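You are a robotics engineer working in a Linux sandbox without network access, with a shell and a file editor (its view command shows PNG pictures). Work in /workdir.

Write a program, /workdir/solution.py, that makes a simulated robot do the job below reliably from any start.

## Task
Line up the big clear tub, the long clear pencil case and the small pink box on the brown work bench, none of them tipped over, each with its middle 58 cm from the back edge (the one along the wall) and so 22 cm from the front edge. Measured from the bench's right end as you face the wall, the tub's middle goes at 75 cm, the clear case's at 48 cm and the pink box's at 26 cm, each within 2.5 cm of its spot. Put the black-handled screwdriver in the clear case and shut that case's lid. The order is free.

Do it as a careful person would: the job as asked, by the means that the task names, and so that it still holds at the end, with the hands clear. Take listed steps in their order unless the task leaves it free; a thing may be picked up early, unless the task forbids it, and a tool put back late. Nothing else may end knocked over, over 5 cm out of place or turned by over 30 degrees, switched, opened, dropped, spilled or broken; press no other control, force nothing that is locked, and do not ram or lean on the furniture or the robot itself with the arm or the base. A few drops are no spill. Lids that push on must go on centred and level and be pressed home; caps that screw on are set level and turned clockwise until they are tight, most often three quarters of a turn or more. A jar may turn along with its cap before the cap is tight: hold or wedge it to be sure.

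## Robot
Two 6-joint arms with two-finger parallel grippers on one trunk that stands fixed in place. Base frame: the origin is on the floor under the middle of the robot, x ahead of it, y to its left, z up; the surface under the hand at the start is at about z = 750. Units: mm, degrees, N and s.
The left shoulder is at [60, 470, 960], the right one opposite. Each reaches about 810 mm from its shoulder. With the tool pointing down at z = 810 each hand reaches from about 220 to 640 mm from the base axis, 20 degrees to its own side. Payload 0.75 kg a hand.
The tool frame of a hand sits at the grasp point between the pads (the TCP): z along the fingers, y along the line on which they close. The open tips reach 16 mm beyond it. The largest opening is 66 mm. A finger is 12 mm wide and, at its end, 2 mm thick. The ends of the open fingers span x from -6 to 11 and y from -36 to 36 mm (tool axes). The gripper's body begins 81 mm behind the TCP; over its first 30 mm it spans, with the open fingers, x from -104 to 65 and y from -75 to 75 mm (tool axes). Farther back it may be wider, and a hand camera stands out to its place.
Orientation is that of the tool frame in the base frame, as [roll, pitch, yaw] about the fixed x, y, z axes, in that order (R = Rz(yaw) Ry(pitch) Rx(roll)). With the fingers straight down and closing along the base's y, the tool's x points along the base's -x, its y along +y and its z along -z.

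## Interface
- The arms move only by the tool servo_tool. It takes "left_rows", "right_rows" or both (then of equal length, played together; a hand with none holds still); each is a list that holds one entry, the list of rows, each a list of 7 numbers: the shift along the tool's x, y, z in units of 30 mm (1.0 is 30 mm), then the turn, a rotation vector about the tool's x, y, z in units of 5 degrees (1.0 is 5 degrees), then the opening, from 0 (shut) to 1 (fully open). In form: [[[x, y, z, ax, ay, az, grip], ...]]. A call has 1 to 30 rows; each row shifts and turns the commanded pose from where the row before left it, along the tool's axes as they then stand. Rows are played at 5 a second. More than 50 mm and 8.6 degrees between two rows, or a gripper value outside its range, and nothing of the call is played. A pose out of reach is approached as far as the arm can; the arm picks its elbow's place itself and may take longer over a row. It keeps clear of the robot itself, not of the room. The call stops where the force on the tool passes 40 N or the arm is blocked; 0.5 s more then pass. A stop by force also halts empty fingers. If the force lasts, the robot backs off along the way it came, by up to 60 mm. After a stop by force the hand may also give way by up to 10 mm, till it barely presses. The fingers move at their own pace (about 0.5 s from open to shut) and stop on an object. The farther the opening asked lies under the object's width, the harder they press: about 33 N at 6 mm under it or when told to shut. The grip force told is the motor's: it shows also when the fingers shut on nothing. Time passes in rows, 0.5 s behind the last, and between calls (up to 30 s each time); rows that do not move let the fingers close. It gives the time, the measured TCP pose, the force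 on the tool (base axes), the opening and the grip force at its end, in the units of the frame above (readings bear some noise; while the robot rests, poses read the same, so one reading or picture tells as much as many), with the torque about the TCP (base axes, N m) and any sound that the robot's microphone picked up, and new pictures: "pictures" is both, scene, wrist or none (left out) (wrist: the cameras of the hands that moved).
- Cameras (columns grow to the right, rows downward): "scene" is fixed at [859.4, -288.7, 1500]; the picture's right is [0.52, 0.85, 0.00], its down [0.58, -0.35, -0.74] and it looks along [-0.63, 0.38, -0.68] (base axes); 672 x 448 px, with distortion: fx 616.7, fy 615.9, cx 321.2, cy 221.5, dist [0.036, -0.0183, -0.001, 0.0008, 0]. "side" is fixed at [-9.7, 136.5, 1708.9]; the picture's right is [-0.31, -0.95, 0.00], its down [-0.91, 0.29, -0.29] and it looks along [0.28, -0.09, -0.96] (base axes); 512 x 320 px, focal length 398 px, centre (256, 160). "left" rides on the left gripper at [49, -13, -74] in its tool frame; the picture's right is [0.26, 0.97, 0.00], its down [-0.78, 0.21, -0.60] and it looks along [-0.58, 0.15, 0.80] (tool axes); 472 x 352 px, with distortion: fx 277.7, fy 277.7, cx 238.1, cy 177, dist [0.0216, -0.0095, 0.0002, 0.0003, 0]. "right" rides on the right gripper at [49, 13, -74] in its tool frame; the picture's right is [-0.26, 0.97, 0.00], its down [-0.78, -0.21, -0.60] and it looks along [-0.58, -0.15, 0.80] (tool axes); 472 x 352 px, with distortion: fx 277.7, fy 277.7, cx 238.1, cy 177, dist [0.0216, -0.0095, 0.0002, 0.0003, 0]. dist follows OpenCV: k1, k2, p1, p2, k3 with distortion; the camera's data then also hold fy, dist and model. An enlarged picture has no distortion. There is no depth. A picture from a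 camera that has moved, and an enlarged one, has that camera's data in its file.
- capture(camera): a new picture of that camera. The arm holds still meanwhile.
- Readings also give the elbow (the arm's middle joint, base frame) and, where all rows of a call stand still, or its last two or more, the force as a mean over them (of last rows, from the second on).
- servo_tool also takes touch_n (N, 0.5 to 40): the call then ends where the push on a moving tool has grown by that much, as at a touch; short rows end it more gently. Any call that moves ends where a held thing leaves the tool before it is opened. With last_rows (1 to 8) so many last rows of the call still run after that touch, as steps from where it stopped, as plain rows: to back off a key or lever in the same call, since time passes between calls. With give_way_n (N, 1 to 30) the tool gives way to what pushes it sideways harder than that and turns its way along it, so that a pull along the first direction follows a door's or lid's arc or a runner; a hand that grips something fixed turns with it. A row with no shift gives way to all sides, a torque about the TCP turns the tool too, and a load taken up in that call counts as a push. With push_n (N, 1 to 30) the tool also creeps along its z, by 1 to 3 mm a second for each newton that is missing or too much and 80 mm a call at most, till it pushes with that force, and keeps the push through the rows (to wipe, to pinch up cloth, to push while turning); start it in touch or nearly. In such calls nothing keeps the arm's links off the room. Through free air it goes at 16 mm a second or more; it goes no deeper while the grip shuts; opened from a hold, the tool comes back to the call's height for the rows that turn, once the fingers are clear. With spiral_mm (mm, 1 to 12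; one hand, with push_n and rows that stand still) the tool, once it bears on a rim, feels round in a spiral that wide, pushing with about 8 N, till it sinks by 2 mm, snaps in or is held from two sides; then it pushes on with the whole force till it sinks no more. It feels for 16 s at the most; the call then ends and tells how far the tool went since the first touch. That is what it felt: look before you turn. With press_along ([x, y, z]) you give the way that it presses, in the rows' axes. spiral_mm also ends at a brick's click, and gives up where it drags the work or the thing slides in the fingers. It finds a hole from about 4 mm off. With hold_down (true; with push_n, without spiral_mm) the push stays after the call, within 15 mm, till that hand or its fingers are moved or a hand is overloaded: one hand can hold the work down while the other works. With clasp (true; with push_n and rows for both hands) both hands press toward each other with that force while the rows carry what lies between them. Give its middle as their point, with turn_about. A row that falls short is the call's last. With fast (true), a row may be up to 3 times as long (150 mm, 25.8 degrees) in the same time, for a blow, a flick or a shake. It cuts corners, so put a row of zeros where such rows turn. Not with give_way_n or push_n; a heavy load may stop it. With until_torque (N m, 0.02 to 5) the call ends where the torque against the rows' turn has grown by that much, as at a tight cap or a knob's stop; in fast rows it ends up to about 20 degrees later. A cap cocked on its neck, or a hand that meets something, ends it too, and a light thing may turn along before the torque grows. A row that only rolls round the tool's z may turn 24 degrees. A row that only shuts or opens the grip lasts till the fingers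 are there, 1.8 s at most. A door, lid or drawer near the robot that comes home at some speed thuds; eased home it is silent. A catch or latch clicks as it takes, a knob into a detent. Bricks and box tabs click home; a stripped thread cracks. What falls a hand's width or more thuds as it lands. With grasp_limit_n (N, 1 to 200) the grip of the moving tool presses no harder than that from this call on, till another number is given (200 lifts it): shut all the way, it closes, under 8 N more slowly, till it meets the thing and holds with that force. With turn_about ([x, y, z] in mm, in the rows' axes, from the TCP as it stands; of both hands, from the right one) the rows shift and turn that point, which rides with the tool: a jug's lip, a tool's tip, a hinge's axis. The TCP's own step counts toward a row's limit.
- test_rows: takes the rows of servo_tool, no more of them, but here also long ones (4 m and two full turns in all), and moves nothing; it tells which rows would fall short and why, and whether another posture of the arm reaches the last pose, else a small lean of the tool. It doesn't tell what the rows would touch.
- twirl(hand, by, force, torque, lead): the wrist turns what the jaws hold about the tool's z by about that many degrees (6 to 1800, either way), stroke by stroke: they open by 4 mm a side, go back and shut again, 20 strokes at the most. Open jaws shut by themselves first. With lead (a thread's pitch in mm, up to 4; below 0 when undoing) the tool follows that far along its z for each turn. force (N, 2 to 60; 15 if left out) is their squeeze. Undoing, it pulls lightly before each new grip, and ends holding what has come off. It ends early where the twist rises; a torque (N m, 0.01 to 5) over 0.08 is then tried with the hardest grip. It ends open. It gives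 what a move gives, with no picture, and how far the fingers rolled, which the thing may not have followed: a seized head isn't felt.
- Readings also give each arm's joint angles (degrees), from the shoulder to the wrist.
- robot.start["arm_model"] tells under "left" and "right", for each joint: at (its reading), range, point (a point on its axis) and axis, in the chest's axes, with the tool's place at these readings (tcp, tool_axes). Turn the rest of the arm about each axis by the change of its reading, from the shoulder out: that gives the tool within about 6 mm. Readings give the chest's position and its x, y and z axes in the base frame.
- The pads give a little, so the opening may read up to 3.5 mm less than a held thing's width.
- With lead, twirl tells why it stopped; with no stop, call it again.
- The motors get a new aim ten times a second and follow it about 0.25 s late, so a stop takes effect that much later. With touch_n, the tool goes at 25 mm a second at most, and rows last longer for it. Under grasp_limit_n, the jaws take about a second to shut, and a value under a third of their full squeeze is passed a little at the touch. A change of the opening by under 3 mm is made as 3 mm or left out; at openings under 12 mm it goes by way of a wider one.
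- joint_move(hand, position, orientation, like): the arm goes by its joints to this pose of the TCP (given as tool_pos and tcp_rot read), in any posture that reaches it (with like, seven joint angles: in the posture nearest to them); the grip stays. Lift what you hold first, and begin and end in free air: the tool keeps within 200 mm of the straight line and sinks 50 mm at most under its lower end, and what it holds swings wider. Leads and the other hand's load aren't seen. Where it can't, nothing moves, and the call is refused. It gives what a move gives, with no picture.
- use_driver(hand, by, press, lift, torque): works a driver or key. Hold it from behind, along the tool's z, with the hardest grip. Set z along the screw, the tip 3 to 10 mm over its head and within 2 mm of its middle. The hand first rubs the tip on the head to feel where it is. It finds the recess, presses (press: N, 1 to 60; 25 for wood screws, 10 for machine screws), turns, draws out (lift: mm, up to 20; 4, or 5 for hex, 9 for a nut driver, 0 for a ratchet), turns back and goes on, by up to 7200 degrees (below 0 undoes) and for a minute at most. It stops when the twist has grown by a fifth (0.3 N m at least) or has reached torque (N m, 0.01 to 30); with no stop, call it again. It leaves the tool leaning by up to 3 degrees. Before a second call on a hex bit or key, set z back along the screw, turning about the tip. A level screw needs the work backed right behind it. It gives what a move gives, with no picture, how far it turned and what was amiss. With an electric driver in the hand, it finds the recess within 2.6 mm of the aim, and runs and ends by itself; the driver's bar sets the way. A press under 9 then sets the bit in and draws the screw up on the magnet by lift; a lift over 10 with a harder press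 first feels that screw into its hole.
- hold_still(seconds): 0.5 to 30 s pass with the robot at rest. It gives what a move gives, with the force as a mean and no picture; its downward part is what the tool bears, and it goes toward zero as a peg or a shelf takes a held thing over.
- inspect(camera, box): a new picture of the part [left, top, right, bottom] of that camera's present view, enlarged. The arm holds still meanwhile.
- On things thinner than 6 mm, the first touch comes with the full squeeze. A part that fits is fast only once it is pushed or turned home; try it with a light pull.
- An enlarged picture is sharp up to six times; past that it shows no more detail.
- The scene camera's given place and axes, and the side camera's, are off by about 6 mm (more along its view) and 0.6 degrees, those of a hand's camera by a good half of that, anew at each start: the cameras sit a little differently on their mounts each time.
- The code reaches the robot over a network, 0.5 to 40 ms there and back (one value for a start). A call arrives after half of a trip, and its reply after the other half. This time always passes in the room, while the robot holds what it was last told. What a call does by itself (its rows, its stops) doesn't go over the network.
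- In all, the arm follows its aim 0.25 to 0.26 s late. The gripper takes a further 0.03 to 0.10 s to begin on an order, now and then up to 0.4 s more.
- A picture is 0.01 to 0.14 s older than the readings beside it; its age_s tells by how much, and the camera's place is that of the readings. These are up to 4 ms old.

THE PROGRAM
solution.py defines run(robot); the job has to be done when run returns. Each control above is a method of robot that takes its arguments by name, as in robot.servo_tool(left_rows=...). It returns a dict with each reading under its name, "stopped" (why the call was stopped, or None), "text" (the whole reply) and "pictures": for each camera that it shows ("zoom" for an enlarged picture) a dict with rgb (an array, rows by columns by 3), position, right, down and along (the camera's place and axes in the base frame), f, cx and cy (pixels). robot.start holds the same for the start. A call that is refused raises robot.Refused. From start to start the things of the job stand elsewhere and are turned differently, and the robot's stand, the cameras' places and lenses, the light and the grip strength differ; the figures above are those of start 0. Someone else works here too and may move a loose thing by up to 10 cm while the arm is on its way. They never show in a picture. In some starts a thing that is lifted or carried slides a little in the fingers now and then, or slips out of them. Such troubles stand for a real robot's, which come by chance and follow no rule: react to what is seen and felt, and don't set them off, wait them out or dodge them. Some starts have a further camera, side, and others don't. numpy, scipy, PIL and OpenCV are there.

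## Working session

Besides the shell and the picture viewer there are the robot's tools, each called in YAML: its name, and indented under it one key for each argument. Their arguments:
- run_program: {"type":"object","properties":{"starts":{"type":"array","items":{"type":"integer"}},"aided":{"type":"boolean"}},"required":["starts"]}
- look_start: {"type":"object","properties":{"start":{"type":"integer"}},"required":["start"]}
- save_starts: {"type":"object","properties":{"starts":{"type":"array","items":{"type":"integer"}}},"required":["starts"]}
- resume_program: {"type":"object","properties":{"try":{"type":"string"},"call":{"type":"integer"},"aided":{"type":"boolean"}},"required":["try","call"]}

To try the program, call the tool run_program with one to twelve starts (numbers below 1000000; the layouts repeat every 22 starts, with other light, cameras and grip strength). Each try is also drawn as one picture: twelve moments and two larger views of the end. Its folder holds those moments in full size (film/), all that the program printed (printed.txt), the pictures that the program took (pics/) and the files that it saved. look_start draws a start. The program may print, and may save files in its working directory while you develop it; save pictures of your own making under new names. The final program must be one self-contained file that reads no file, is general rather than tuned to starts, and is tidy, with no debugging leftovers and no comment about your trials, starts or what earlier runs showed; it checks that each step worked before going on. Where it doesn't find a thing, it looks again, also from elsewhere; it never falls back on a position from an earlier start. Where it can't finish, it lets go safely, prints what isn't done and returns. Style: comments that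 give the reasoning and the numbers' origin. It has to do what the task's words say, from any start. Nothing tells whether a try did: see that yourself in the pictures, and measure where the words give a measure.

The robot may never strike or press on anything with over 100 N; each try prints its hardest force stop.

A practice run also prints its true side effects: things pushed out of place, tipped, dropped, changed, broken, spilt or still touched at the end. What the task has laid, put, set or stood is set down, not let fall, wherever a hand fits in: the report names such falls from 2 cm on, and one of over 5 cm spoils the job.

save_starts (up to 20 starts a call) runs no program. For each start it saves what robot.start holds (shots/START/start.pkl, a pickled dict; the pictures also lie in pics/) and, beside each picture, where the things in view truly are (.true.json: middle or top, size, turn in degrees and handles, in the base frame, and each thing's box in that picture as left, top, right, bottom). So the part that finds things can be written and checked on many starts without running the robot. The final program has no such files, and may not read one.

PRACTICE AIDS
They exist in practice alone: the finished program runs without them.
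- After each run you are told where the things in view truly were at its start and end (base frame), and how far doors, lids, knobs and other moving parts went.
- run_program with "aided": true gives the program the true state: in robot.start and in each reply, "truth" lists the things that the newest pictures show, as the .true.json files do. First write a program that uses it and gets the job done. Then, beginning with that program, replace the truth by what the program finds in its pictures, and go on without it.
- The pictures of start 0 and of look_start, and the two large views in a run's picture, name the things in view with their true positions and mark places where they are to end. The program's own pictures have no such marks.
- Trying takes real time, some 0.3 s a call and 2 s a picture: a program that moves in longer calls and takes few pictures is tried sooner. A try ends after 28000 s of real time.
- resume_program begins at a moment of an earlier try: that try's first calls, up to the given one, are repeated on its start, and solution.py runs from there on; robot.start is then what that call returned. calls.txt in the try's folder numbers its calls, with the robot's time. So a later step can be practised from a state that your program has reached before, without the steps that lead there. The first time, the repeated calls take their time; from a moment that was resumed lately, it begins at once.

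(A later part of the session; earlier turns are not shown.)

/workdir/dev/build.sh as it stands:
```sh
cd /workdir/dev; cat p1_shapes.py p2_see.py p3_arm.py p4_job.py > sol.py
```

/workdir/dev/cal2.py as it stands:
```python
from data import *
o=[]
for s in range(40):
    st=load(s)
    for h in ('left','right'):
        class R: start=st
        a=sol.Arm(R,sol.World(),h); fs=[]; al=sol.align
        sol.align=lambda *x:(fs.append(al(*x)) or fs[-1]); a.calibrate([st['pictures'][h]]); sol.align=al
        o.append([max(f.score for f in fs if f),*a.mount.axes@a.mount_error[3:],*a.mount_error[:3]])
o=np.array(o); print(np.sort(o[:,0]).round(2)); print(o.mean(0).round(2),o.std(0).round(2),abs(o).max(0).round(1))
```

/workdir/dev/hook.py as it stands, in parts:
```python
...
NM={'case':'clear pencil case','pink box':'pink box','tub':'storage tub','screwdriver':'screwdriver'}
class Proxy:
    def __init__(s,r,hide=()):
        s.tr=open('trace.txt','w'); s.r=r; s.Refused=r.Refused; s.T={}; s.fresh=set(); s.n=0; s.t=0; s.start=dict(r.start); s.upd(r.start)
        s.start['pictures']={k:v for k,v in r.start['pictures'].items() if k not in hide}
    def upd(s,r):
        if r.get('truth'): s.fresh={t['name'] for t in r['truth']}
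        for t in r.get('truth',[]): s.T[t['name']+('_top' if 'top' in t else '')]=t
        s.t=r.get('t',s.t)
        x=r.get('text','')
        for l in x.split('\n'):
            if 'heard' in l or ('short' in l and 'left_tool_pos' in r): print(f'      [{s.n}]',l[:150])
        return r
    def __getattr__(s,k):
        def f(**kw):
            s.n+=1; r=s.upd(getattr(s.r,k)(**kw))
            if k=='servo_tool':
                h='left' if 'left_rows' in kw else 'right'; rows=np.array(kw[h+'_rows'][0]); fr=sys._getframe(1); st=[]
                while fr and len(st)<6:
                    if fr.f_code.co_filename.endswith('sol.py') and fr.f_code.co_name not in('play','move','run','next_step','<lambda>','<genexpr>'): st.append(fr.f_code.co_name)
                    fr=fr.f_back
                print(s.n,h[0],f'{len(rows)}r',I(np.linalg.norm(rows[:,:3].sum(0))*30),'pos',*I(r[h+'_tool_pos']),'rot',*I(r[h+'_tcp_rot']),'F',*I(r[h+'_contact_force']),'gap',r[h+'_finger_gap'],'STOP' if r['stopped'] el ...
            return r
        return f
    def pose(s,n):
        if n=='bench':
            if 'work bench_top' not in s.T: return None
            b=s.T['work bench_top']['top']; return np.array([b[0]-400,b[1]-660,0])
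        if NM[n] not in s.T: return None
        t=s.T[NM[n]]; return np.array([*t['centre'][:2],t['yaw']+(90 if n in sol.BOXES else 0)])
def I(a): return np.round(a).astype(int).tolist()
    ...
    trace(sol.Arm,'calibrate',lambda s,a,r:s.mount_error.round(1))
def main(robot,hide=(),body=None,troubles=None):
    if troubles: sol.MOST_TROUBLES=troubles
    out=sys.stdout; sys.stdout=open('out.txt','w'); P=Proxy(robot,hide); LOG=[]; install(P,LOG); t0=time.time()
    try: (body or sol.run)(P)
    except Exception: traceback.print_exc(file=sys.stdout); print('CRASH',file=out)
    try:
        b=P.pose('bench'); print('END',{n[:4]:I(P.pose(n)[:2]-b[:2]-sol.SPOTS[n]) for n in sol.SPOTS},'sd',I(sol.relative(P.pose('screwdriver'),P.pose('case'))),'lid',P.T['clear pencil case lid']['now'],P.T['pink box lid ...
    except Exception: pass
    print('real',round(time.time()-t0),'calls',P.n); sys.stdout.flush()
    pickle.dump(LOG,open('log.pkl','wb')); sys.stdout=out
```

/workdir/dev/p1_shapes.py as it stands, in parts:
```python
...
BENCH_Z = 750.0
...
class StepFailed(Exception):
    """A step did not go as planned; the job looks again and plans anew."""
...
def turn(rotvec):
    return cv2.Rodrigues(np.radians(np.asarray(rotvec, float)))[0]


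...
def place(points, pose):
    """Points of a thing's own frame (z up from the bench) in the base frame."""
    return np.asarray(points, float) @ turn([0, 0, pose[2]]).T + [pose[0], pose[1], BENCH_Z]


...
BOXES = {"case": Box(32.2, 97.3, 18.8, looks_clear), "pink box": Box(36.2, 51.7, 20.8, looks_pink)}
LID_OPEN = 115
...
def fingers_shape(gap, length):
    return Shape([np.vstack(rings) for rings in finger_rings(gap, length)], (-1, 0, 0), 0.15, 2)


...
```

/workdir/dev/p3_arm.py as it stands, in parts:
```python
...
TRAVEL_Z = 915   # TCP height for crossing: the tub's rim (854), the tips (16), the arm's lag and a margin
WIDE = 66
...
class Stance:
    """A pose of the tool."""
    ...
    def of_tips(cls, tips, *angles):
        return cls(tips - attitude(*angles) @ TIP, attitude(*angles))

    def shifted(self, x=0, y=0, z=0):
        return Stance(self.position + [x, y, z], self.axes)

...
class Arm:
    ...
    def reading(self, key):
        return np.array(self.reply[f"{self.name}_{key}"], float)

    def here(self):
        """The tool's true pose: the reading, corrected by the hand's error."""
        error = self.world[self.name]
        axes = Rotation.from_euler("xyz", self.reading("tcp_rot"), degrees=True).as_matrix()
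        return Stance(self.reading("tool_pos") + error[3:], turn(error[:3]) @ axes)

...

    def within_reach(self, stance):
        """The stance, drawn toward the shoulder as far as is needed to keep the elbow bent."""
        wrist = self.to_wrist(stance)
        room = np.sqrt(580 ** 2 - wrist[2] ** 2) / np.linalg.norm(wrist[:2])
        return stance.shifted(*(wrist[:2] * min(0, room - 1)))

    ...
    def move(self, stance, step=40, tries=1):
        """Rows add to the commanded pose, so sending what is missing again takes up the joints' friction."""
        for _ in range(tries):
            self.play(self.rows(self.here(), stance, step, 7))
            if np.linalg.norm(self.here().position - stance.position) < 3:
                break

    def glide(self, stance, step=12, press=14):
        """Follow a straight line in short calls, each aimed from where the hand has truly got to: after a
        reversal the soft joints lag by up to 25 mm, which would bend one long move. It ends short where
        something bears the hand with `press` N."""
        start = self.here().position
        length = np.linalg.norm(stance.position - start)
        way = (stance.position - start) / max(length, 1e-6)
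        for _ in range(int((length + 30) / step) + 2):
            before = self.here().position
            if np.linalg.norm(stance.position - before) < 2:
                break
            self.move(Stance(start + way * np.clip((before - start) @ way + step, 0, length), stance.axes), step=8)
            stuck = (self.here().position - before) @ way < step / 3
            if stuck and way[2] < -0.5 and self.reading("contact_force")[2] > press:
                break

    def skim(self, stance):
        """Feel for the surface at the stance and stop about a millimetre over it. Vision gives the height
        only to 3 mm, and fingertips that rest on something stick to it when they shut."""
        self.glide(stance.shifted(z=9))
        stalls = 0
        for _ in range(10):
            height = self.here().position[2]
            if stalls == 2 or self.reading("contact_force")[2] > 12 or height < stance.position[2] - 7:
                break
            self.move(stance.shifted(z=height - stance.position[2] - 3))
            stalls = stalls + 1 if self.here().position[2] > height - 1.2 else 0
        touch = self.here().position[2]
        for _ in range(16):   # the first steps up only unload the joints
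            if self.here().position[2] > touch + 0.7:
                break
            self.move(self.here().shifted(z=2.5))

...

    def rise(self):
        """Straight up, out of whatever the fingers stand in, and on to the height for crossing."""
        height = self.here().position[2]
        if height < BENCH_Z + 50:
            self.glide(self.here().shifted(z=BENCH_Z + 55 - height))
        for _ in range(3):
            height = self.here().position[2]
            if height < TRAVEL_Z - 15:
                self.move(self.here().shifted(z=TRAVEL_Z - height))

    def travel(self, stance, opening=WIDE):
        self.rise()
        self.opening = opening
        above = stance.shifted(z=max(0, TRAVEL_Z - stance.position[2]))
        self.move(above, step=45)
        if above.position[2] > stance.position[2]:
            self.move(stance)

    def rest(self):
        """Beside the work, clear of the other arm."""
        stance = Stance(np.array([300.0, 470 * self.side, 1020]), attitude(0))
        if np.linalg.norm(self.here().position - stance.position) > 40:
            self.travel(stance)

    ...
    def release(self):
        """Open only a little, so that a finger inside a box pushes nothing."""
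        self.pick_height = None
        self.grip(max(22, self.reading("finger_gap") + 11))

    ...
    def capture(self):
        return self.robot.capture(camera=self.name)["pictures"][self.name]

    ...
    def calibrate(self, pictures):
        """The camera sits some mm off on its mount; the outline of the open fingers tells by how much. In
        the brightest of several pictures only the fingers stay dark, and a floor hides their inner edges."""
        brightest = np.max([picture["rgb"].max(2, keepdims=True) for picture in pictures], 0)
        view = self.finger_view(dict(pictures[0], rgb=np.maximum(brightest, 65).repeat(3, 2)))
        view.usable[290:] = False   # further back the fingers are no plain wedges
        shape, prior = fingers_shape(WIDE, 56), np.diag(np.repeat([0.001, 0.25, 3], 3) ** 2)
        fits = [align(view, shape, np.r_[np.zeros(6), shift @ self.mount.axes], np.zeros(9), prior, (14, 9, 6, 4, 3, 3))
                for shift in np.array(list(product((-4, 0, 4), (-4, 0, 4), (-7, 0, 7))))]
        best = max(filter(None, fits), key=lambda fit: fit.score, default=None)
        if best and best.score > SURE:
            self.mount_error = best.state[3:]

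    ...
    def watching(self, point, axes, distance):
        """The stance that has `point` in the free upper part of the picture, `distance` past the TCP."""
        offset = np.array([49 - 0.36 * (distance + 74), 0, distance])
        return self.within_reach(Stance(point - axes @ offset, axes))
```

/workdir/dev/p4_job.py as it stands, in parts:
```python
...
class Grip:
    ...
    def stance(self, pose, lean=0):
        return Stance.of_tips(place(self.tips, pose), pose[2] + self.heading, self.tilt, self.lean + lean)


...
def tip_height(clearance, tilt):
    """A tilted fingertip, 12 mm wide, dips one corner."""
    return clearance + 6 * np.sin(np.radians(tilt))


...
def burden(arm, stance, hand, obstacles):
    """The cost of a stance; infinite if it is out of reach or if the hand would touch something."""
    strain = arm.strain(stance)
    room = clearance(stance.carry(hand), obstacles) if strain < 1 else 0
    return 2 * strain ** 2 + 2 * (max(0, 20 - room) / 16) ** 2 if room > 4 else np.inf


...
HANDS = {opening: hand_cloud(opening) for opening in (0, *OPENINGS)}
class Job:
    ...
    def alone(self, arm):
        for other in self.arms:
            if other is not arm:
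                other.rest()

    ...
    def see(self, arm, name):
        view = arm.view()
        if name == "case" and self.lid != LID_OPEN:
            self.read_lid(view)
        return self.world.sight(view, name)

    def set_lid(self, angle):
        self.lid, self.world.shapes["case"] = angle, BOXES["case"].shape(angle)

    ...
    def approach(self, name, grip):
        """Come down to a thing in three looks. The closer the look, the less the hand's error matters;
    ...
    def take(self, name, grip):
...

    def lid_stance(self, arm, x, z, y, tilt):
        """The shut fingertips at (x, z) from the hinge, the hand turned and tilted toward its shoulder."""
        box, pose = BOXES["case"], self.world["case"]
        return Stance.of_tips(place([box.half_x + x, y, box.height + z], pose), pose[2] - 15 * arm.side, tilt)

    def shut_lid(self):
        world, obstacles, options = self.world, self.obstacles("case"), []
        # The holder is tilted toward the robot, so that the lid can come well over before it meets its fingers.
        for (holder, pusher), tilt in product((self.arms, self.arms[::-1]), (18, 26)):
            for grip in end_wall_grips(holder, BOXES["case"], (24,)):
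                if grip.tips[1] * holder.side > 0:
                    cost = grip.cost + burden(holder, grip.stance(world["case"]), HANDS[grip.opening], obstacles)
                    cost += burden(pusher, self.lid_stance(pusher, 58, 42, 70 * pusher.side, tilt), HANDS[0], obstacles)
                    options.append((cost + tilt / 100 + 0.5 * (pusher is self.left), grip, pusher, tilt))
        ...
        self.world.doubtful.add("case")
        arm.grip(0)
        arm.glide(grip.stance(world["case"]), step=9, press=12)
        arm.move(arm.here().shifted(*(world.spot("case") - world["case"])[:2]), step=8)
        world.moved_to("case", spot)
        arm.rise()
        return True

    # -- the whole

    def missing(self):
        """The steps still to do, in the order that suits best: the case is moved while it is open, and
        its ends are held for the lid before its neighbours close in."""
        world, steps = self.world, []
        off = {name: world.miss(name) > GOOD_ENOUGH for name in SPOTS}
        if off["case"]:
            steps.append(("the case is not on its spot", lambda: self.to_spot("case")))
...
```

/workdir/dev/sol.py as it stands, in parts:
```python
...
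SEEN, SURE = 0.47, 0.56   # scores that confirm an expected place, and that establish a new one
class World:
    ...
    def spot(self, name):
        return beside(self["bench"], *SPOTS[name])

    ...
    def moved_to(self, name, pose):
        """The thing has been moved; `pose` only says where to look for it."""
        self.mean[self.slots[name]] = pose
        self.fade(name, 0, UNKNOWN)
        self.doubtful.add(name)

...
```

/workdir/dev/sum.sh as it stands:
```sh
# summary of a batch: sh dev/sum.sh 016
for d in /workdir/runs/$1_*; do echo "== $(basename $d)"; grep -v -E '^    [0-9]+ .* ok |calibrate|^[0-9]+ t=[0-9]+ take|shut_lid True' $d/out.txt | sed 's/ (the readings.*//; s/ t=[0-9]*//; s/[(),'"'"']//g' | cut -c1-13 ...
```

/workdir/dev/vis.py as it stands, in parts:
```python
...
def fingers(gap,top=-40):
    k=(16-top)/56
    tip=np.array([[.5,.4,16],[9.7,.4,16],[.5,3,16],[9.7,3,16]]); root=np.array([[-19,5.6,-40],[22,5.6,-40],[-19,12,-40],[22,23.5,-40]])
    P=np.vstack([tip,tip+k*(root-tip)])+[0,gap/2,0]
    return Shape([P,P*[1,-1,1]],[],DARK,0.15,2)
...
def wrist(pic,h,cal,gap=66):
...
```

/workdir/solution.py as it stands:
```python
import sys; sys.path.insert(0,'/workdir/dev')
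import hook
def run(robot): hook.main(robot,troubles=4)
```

```bash
cd /workdir && python - <<'E'
p='dev/p3_arm.py'; s=open(p).read()
s=s.replace('''        shape, prior = fingers_shape(WIDE, 56), np.diag(np.repeat([0.001, 0.25, 3], 3) ** 2)
''','''        shape = fingers_shape(WIDE - 1.5, 70)   # blur widens what is dark
        prior = np.diag(np.repeat([0.001, 0.25, 3], 3) ** 2)
''').replace("if best and best.score > SURE:","if best and best.score > SEEN:")
a=s.index('    def glide('); b=s.index('    def skim(')
s=s[:a]+'''    def glide(self, stance, step=12, press=14):
        """Follow a straight line in short calls, each aimed from where the hand has truly got to: after a
        reversal the soft joints lag by up to 25 mm, which would bend one long move. It ends short where
        something bears the hand with `press` N."""
        start = self.here().position
        length = np.linalg.norm(stance.position - start)
        way = (stance.position - start) / max(length, 1e-6)
        for _ in range(int((length + 40) / step) + 2):
            done = (self.here().position - start) @ way
            if done > length - 2:
                break
            self.move(Stance(start + way * np.clip(done + step, 0, length), stance.axes), step=8)
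            stuck = (self.here().position - start) @ way < done + min(step, length - done) / 3
            if stuck and way[2] < -0.5 and self.reading("contact_force")[2] > press:
                break

'''+s[b:]
a=s.index('    def rise('); b=s.index('    def rest(')
s=s[:a]+'''    def rise(self):
        """Straight up, out of whatever the fingers stand in, and on to the height for crossing."""
        height = self.here().position[2]
        if height < BENCH_Z + 50:
            self.glide(self.here().shifted(z=BENCH_Z + 55 - height))
        for _ in range(3):
            height = self.here().position[2]
            if height < TRAVEL_Z - 15:
                self.move(self.within_reach(self.here().shifted(z=TRAVEL_Z - height), 592))

    def travel(self, stance):
        self.rise()
        self.opening = WIDE
        if stance.position[2] < TRAVEL_Z:
            self.move(self.within_reach(stance.shifted(z=TRAVEL_Z - stance.position[2])), step=45)
        self.move(stance, step=45)

'''+s[b:]
s=s.replace('''    def within_reach(self, stance):''','''    def within_reach(self, stance, span=580):''').replace("np.sqrt(580 ** 2 - wrist[2] ** 2)","np.sqrt(span ** 2 - wrist[2] ** 2)")
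open(p,'w').write(s)

p='dev/p4_job.py'; s=open(p).read()
a=s.index('    def shut_lid(self):'); b=s.index('    # -- the whole')
s=s[:a]+'''    def at_lid_edge(self, arm, tilt, angle, overlap, standoff=0):
        """The shut fingers against the free edge of the lid at that angle, their tips `overlap` below it.
        The wedge's face overhangs by the tilt and 12 degrees of its own."""
        x, _, z = turn([0, angle, 0]) @ [-2 * BOXES["case"].half_x, 0, 7]
        return self.lid_stance(arm, tilt, x + 5 + overlap * np.tan(np.radians(tilt + 12)) + standoff, z - overlap)

    def plan_lid(self):
        """The holder is tilted toward the robot, so that the lid can come well over before it meets its fingers."""
        box, obstacles, options = BOXES["case"], self.obstacles("case"), []
        for (holder, pusher), tilt, opening in product((self.arms, self.arms[::-1]), (18, 26), (36, 24)):
            grip = Grip(holder, np.array([-11, holder.side * (box.half_y - 1), tip_height(6, 24)]), 0, 24, 0, opening)
            cost = burden(holder, grip.stance(self.world["case"]), HANDS[opening], obstacles)
            cost += burden(pusher, self.at_lid_edge(pusher, tilt, LID_OPEN, 17, 10), HANDS[0], obstacles)
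            options.append((cost + tilt / 100 + 0.5 * (pusher is self.left) + 0.6 * (opening < 36), grip, pusher, tilt))
        return min(options, key=lambda option: option[0])

    def shut_lid(self):
        cost, grip, pusher, tilt = self.plan_lid()
        if cost == np.inf:
            return False
        world, holder, upright = self.world, grip.arm, self.lid > 60
        self.packed = True
        self.alone(holder if upright else pusher)
        if upright:
            self.take("case", grip)
        pusher.travel(pusher.watching(place([0, 50 * pusher.side, 15], world["case"]),
                                      self.lid_stance(pusher, tilt, 0, 0).axes, 140))
        seen = self.see(pusher, "case")
        world.doubtful.add("case")
        if not seen:
            raise StepFailed("the case is not where it was")
        pusher.opening = 0
        if upright:
            # The fingers follow the edge's arc: pushed level, the rising edge would jam under their overhang.
            behind = self.at_lid_edge(pusher, tilt, LID_OPEN, 17, 10)
            pusher.move(behind.shifted(z=55), tries=2)
            pusher.glide(behind, step=20)
            self.set_lid(60)
            for angle, overlap in ((100, 14), (85, 13), (70, 13), (55, 13)):
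                pusher.glide(self.at_lid_edge(pusher, tilt, angle, overlap), step=14)
            holder.release()
            holder.glide(holder.here().shifted(*turn([0, 0, world["case"][2]]) @ [-2, 0, 26]), step=10)
            holder.glide(holder.here().shifted(*turn([0, 0, world["case"][2]]) @ [-15, 30 * holder.side, 20]), step=20)
            holder.rest()
        else:
            pusher.move(self.lid_stance(pusher, tilt, -20, 90), tries=2)
        # From here on the push is mostly downward, which also holds the case on the bench.
        pusher.glide(self.lid_stance(pusher, tilt, -30, 28), step=9)
        pusher.glide(self.lid_stance(pusher, tilt, -37, 3), step=9, press=10)
        self.set_lid(0)
        pusher.lift_off()
        return True

    def drag_case(self):
        """A shut case has no wall to pinch; it is drawn along under the fingertips, which grip its lid
        better than it grips the bench."""
        world, obstacles = self.world, self.obstacles("case", "screwdriver")
        ends = world["case"], np.r_[world.spot("case")[:2], world["case"][2]]
        grips = [Grip(arm, np.array([-2, 0, 20.0]), -25 * arm.side, tilt, 0, 0)
                 for arm, tilt in product(self.arms, (10, 20, 30))]
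        costs = [grip.tilt / 100 + sum(burden(grip.arm, grip.stance(end), HANDS[0], obstacles) for end in ends)
                 for grip in grips]
        if min(costs) == np.inf:
            return False
        grip = grips[np.argmin(costs)]
        arm = grip.arm
        self.alone(arm)
        self.approach("case", grip)
        world.doubtful.add("case")
        arm.grip(0)
        arm.glide(grip.stance(world["case"]), step=9, press=10)
        goal = arm.here().position[:2] + (world.spot("case") - world["case"])[:2]
        for _ in range(14):   # level steps only: a step down would add to the pressure each time
            rest = goal - arm.here().position[:2]
            if np.linalg.norm(rest) < 3:
                break
            arm.move(arm.here().shifted(*rest * min(1, 15 / np.linalg.norm(rest))), step=8)
        world.moved_to("case", ends[1])
        arm.lift_off()
        return True

'''+s[b:]
a=s.index('    def lid_stance('); b=s.index('    def at_lid_edge(')
s=s[:a]+'''    def lid_stance(self, arm, tilt, x, z):
        """The shut fingertips at (x, z) from the hinge, near the arm's own end of the case."""
        box, pose = BOXES["case"], self.world["case"]
        tips = place([box.half_x + x, 70 * arm.side, box.height + z], pose)
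        return Stance.of_tips(tips, pose[2] - 15 * arm.side, tilt)

'''+s[b:]
open(p,'w').write(s)
p='dev/p3_arm.py'; s=open(p).read()
s=s.replace('''    def travel(self, stance):''','''    def lift_off(self):
        """Leave what the fingertips press on in one go; corrections on the way would drag it about."""
        self.move(self.here().shifted(z=60), step=30)
        self.rise()

    def travel(self, stance):''')
open(p,'w').write(s)
p='dev/hook.py'; s=open(p).read()
s=s.replace('''                print(s.n,h[0],''','''                spy=''
                if SPY and set(st)&set(SPY) and not set(st)&{'take','approach','travel','rise'}:
                    s.upd(s.r.capture(camera='scene')); spy=f" case{I(s.pose('case')-s.pose('bench')-[220,480,0])} lid {s.T['clear pencil case lid']['now']:.0f} "
                print(s.n,h[0],''').replace("'STOP' if r['stopped'] else '',","'STOP' if r['stopped'] else spy,")
s=s.replace("class Proxy:","SPY=[]\nclass Proxy:").replace("def main(robot,hide=(),body=None,troubles=None):\n","def main(robot,hide=(),body=None,troubles=None,spy=()):\n    SPY[:]=spy\n")
open(p,'w').write(s)
E
sh dev/build.sh; cd dev; python cal2.py; cd ..; sed -i "s/troubles=4/troubles=4,spy=('shut_lid','drag_case')/" solution.py
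```

```text
[0.53 0.56 0.6  0.6  0.67 0.67 0.67 0.67 0.68 0.7  0.7  0.7  0.71 0.71
 0.71 0.72 0.72 0.73 0.73 0.73 0.73 0.73 0.74 0.75 0.75 0.75 0.76 0.76
 0.76 0.76 0.77 0.77 0.77 0.78 0.78 0.78 0.78 0.79 0.79 0.79 0.79 0.79
 0.79 0.8  0.8  0.8  0.8  0.8  0.8  0.81 0.81 0.81 0.81 0.81 0.81 0.81
 0.81 0.82 0.82 0.82 0.82 0.82 0.83 0.84 0.84 0.84 0.84 0.84 0.84 0.85
 0.85 0.85 0.85 0.86 0.86 0.86 0.87 0.87 0.89 0.9 ]
[ 0.77 -0.18 -0.25 -0.56  0.01  0.04 -0.06] [0.07 1.99 1.92 3.96 0.12 0.11 0.17] [ 0.9  5.8  4.9 10.2  0.3  0.3  0.5]
```

run_program:
  starts: [8,3,0]
  aided: true

```text
start 8: the program ran to its end; ended at 494 s after 497 calls; force stops 0; side effects: none; picture: runs/017_start8/film.png
truly, at the start (base frame, mm): clear pencil case middle [419.0, -30.0, 760.0], turned -90.0 degrees; work bench top [680.0, 160.0, 750.0], turned -90.0 degrees; screwdriver middle [328.0, 168.0, 758.0], turned -30.0 degrees; clear pencil case top [420.0, -30.0, 752.0], turned -90.0 degrees; clear pencil case lid middle [472.0, -30.0, 799.0], turned to 115.0 degrees (shut 0.0, open 115.0); storage tub middle [639.0, 298.0, 802.0], turned -6.0 degrees; pink box middle [410.0, -249.0, 761.0], turned -90.0 degrees; pink box lid middle [469.0, -249.0, 805.0], turned to 115.0 degrees (shut 0.0, open 115.0)
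truly, at the end (base frame, mm): clear pencil case middle [506.0, -28.0, 760.0], turned -92.0 degrees; work bench top [680.0, 160.0, 750.0], turned -90.0 degrees; screwdriver middle [510.0, -22.0, 760.0], turned -92.0 degrees; clear pencil case top [506.0, -28.0, 752.0], turned -92.0 degrees; clear pencil case lid middle [504.0, -28.0, 776.0], turned to -0.0 degrees (shut 0.0, open 115.0); storage tub middle [499.0, 244.0, 802.0], turned -1.0 degrees; pink box middle [500.0, -251.0, 761.0], turned -90.0 degrees; pink box lid middle [558.0, -251.0, 805.0], turned to 115.0 degrees (shut 0.0, open 115.0)
truly, parts that move: clear pencil case lid turns from 0 (shut) to 115 (open) degrees: 115 at the start, -0 to 115 on the way, -0 at the end; pink box lid turns from 0 (shut) to 115 (open) degrees: 115 at the start, 115 to 115 on the way, 115 at the end; drive stick turns from 0 (shut) to 25 (open) degrees: -0 at the start, -0 to -0 on the way, -0 at the end; front wheels turns from 0 (shut) to 360 (open) degrees: 0 at the start, 0 to 0 on the way, 0 at the end; rear wheels turns from 0 (shut) to 360 (open) degrees: 0 at the start, 0 to 0 on the way, 0 at the end

start 3: the program ran to its end; ended at 352 s after 331 calls; force stops 0; side effects: none; picture: runs/017_start3/film.png
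truly, at the start (base frame, mm): clear pencil case middle [307.0, 47.0, 760.0], turned -90.0 degrees; work bench top [580.0, 160.0, 750.0], turned -90.0 degrees; screwdriver middle [239.0, 71.0, 758.0], turned -91.0 degrees; clear pencil case top [307.0, 47.0, 752.0], turned -90.0 degrees; clear pencil case lid middle [359.0, 47.0, 799.0], turned to 115.0 degrees (shut 0.0, open 115.0); storage tub middle [510.0, 291.0, 802.0], turned 4.0 degrees; pink box middle [289.0, -258.0, 761.0], turned -90.0 degrees; pink box lid middle [347.0, -258.0, 805.0], turned to 115.0 degrees (shut 0.0, open 115.0); plush flower middle [592.0, -99.0, 768.0]; artificial plant middle [583.0, 34.0, 781.0], turned -129.0 degrees; striped plush pig middle [684.0, -101.0, 776.0]; drive stick middle [712.0, -154.0, 787.0], turned to -0.0 degrees (shut 0.0, open 25.0)
truly, at the end (base frame, mm): clear pencil case middle [401.0, -24.0, 760.0], turned -92.0 degrees; work bench top [580.0, 160.0, 750.0], turned -90.0 degrees; screwdriver middle [406.0, -32.0, 760.0], turned -91.0 degrees; clear pencil case top [401.0, -24.0, 752.0], turned -92.0 degrees; clear pencil case lid middle [399.0, -24.0, 776.0], turned to -0.0 degrees (shut 0.0, open 115.0); storage tub middle [397.0, 249.0, 802.0], turned 0.0 degrees; pink box middle [400.0, -240.0, 761.0], turned -90.0 degrees; pink box lid middle [459.0, -241.0, 805.0], turned to 115.0 degrees (shut 0.0, open 115.0)
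truly, parts that move: clear pencil case lid turns from 0 (shut) to 115 (open) degrees: 115 at the start, -0 to 115 on the way, -0 at the end; pink box lid turns from 0 (shut) to 115 (open) degrees: 115 at the start, 115 to 115 on the way, 115 at the end; drive stick turns from 0 (shut) to 25 (open) degrees: -0 at the start, -0 to -0 on the way, -0 at the end; rear wheels turns from 0 (shut) to 360 (open) degrees: 0 at the start, 0 to 0 on the way, 0 at the end; front wheels turns from 0 (shut) to 360 (open) degrees: 0 at the start, 0 to 0 on the way, 0 at the end; light button slides from 0 (shut) to 3 (open) mm: -0 at the start, -0 to -0 on the way, -0 at the end

start 0: the program ran to its end; ended at 304 s after 291 calls; force stops 0; side effects: none; picture: runs/017_start0/film.png
truly, at the start (base frame, mm): clear pencil case middle [332.0, 13.0, 760.0], turned -90.0 degrees; work bench top [580.0, 160.0, 750.0], turned -90.0 degrees; screwdriver middle [260.0, 172.0, 758.0], turned -14.0 degrees; clear pencil case top [332.0, 13.0, 752.0], turned -90.0 degrees; clear pencil case lid middle [384.0, 13.0, 799.0], turned to 115.0 degrees (shut 0.0, open 115.0); storage tub middle [506.0, 294.0, 802.0], turned -96.0 degrees; pink box middle [299.0, -317.0, 761.0], turned -90.0 degrees; pink box lid middle [358.0, -317.0, 805.0], turned to 115.0 degrees (shut 0.0, open 115.0); plush flower middle [592.0, -99.0, 768.0]; artificial plant middle [583.0, 34.0, 781.0], turned -129.0 degrees; striped plush pig middle [684.0, -101.0, 776.0]; drive stick middle [712.0, -154.0, 787.0], turned to -0.0 degrees (shut 0.0, open 25.0)
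truly, at the end (base frame, mm): clear pencil case middle [388.0, -20.0, 760.0], turned -91.0 degrees; work bench top [580.0, 160.0, 750.0], turned -90.0 degrees; screwdriver middle [388.0, -25.0, 760.0], turned -91.0 degrees; clear pencil case top [388.0, -20.0, 752.0], turned -91.0 degrees; clear pencil case lid middle [385.0, -20.0, 776.0], turned to -0.0 degrees (shut 0.0, open 115.0); storage tub middle [388.0, 256.0, 802.0], turned -89.0 degrees; pink box middle [393.0, -232.0, 761.0], turned -90.0 degrees; pink box lid middle [451.0, -232.0, 806.0], turned to 113.7 degrees (shut 0.0, open 115.0)
truly, parts that move: clear pencil case lid turns from 0 (shut) to 115 (open) degrees: 115 at the start, -0 to 115 on the way, -0 at the end; pink box lid turns from 0 (shut) to 115 (open) degrees: 115 at the start, 113.6 to 115 on the way, 113.7 at the end; drive stick turns from 0 (shut) to 25 (open) degrees: -0 at the start, -0 to -0 on the way, -0 at the end; rear wheels turns from 0 (shut) to 360 (open) degrees: 0 at the start, 0 to 0 on the way, 0 at the end; front wheels turns from 0 (shut) to 360 (open) degrees: 0 at the start, 0 to 0 on the way, 0 at the end
```

```bash
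cd /workdir; ls; ls dev; cat solution.py; sh dev/sum.sh 017
```

```text
dev
pics
runs
shots
solution.py
start0
__pycache__
a.jpg
a.png
a1.jpg
a11.jpg
b.jpg
bench.py
build.sh
cal.pkl
cal.py
cal2.py
cand.pkl
cand.py
col.py
common.py
data.py
drift.py
exp.py
hook.py
m_left0.jpg
m_left1.jpg
m_right0.jpg
m_right1.jpg
m_scene0.jpg
m_scene1.jpg
m_side0.jpg
m_side1.jpg
mot.py
mounts.pkl
p1_shapes.py
p2_see.py
p3_arm.py
p4_job.py
score.py
sd1.py
sd2.py
show.py
sol.py
sum.sh
t1.py
t2.py
t3.py
t4.py
t5.py
t6.py
t7.py
tint.py
tr.sh
v1.py
v2.py
v3.py
v4.py
vis.py
vis0.py
vl.py
zs.py
import sys; sys.path.insert(0,'/workdir/dev')
import hook
def run(robot): hook.main(robot,troubles=4,spy=('shut_lid','drag_case'))
== 017_start0
36 plan case left tips[0 96 6] h0 t0 o36 bench [220 480 0] 1s
Trouble: the case is not where it was
49 plan case left tips[0 96 6] h0 t0 o36 bench [220 480 0] 3s
85 plan screwdriver left tips[-20 0 0] h0 t0 o44 case [1 0 -90] 8s
      [191] heard: thud
196 read_lid 0 -0.0 
197 plan pink box right tips[0 51 6] h0 t0 o36 bench [220 260 0] 3s
231 plan tub left tips[-106 0 76] h270 t0 o44 bench [220 750 0] 5s
Done.
END {case: [-12 0] pink: [-7 8] tub: [-12 6]} sd [0 -5 -90] lid -0.0 113.7
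real 521 calls 260
== 017_start3
    22 left bench NO None d[4 -5 0]  
37 plan case left tips[0 96 6] h0 t0 o36 bench [220 480 0] 2s
Trouble: the case is not where it was
51 plan case right tips[-2 -96 7] h0 t12 o36 bench [220 480 0] 8s
92 plan screwdriver left tips[-20 0 1] h0 t10 o44 case [1 0 -90] 6s
      [109] left hand out of reach approached as far as the arm can: row 1 row 1: the arm would meet the robots body; short by 4.0
201 read_lid 0 -0.0 
202 plan pink box right tips[0 51 6] h0 t0 o36 bench [220 260 0] 2s
237 plan tub left tips[-106 0 76] h270 t0 o44 bench [220 750 0] 5s
268 read_lid 0 -0.0 
271 read_lid 0 -0.0 
274 read_lid 0 -0.0 
285 drag_case True 
287 read_lid 0 -0.0 
Done.
END {case: [1 -4] pink: [0 0] tub: [-3 -1]} sd [5 -8 -89] lid -0.0 115.0
real 602 calls 290
== 017_start8
    19 side case NO 0.42 e0.44 d[-2 -13 0]  
37 plan case right tips[0 -96 6] h0 t0 o36 bench [220 480 0] 3s
71 plan screwdriver None 0s
73 plan screwdriver left tips[-20 0 0] h0 t0 o44 bench [90 569 -90] 5s
Trouble: the screwdriver is not where it was
86 plan screwdriver None 0s
87 plan screwdriver left tips[-20 0 0] h0 t0 o44 bench [90 569 -90] 1s
137 plan screwdriver right tips[-20 0 2] h180 t20 o44 case [1 0 -90] 5s
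      [250] heard: thud
254 read_lid 0 -0.0 
255 plan pink box right tips[0 51 6] h0 t0 o36 bench [220 260 0] 2s
289 plan tub left tips[-106 0 76] h270 t0 o44 bench [220 750 0] 6s
321 plan tub left tips[0 106 76] h0 t0 o44 bench [220 750 -360] 1s
354 read_lid 0 -0.0 
357 read_lid 0 -0.0 
360 read_lid 0 -0.0 
369 drag_case True 
371 read_lid 0 -0.0 
374 read_lid 0 -0.0 
377 read_lid 0 -0.0 
380 read_lid 0 -0.0 
389 drag_case True 
391 read_lid 0 -0.0 
394 read_lid 0 -0.0 
397 read_lid 0 -0.0 
400 read_lid 0 -0.0 
409 drag_case True 
411 read_lid 0 -0.0 
414 read_lid 0 -0.0 
417 read_lid 0 -0.0 
420 read_lid 0 -0.0 
429 drag_case True 
431 read_lid 0 -0.0 
Done.
END {case: [6 -8] pink: [0 -11] tub: [-1 -6]} sd [4 6 -90] lid -0.0 115.0
real 828 calls 434
```

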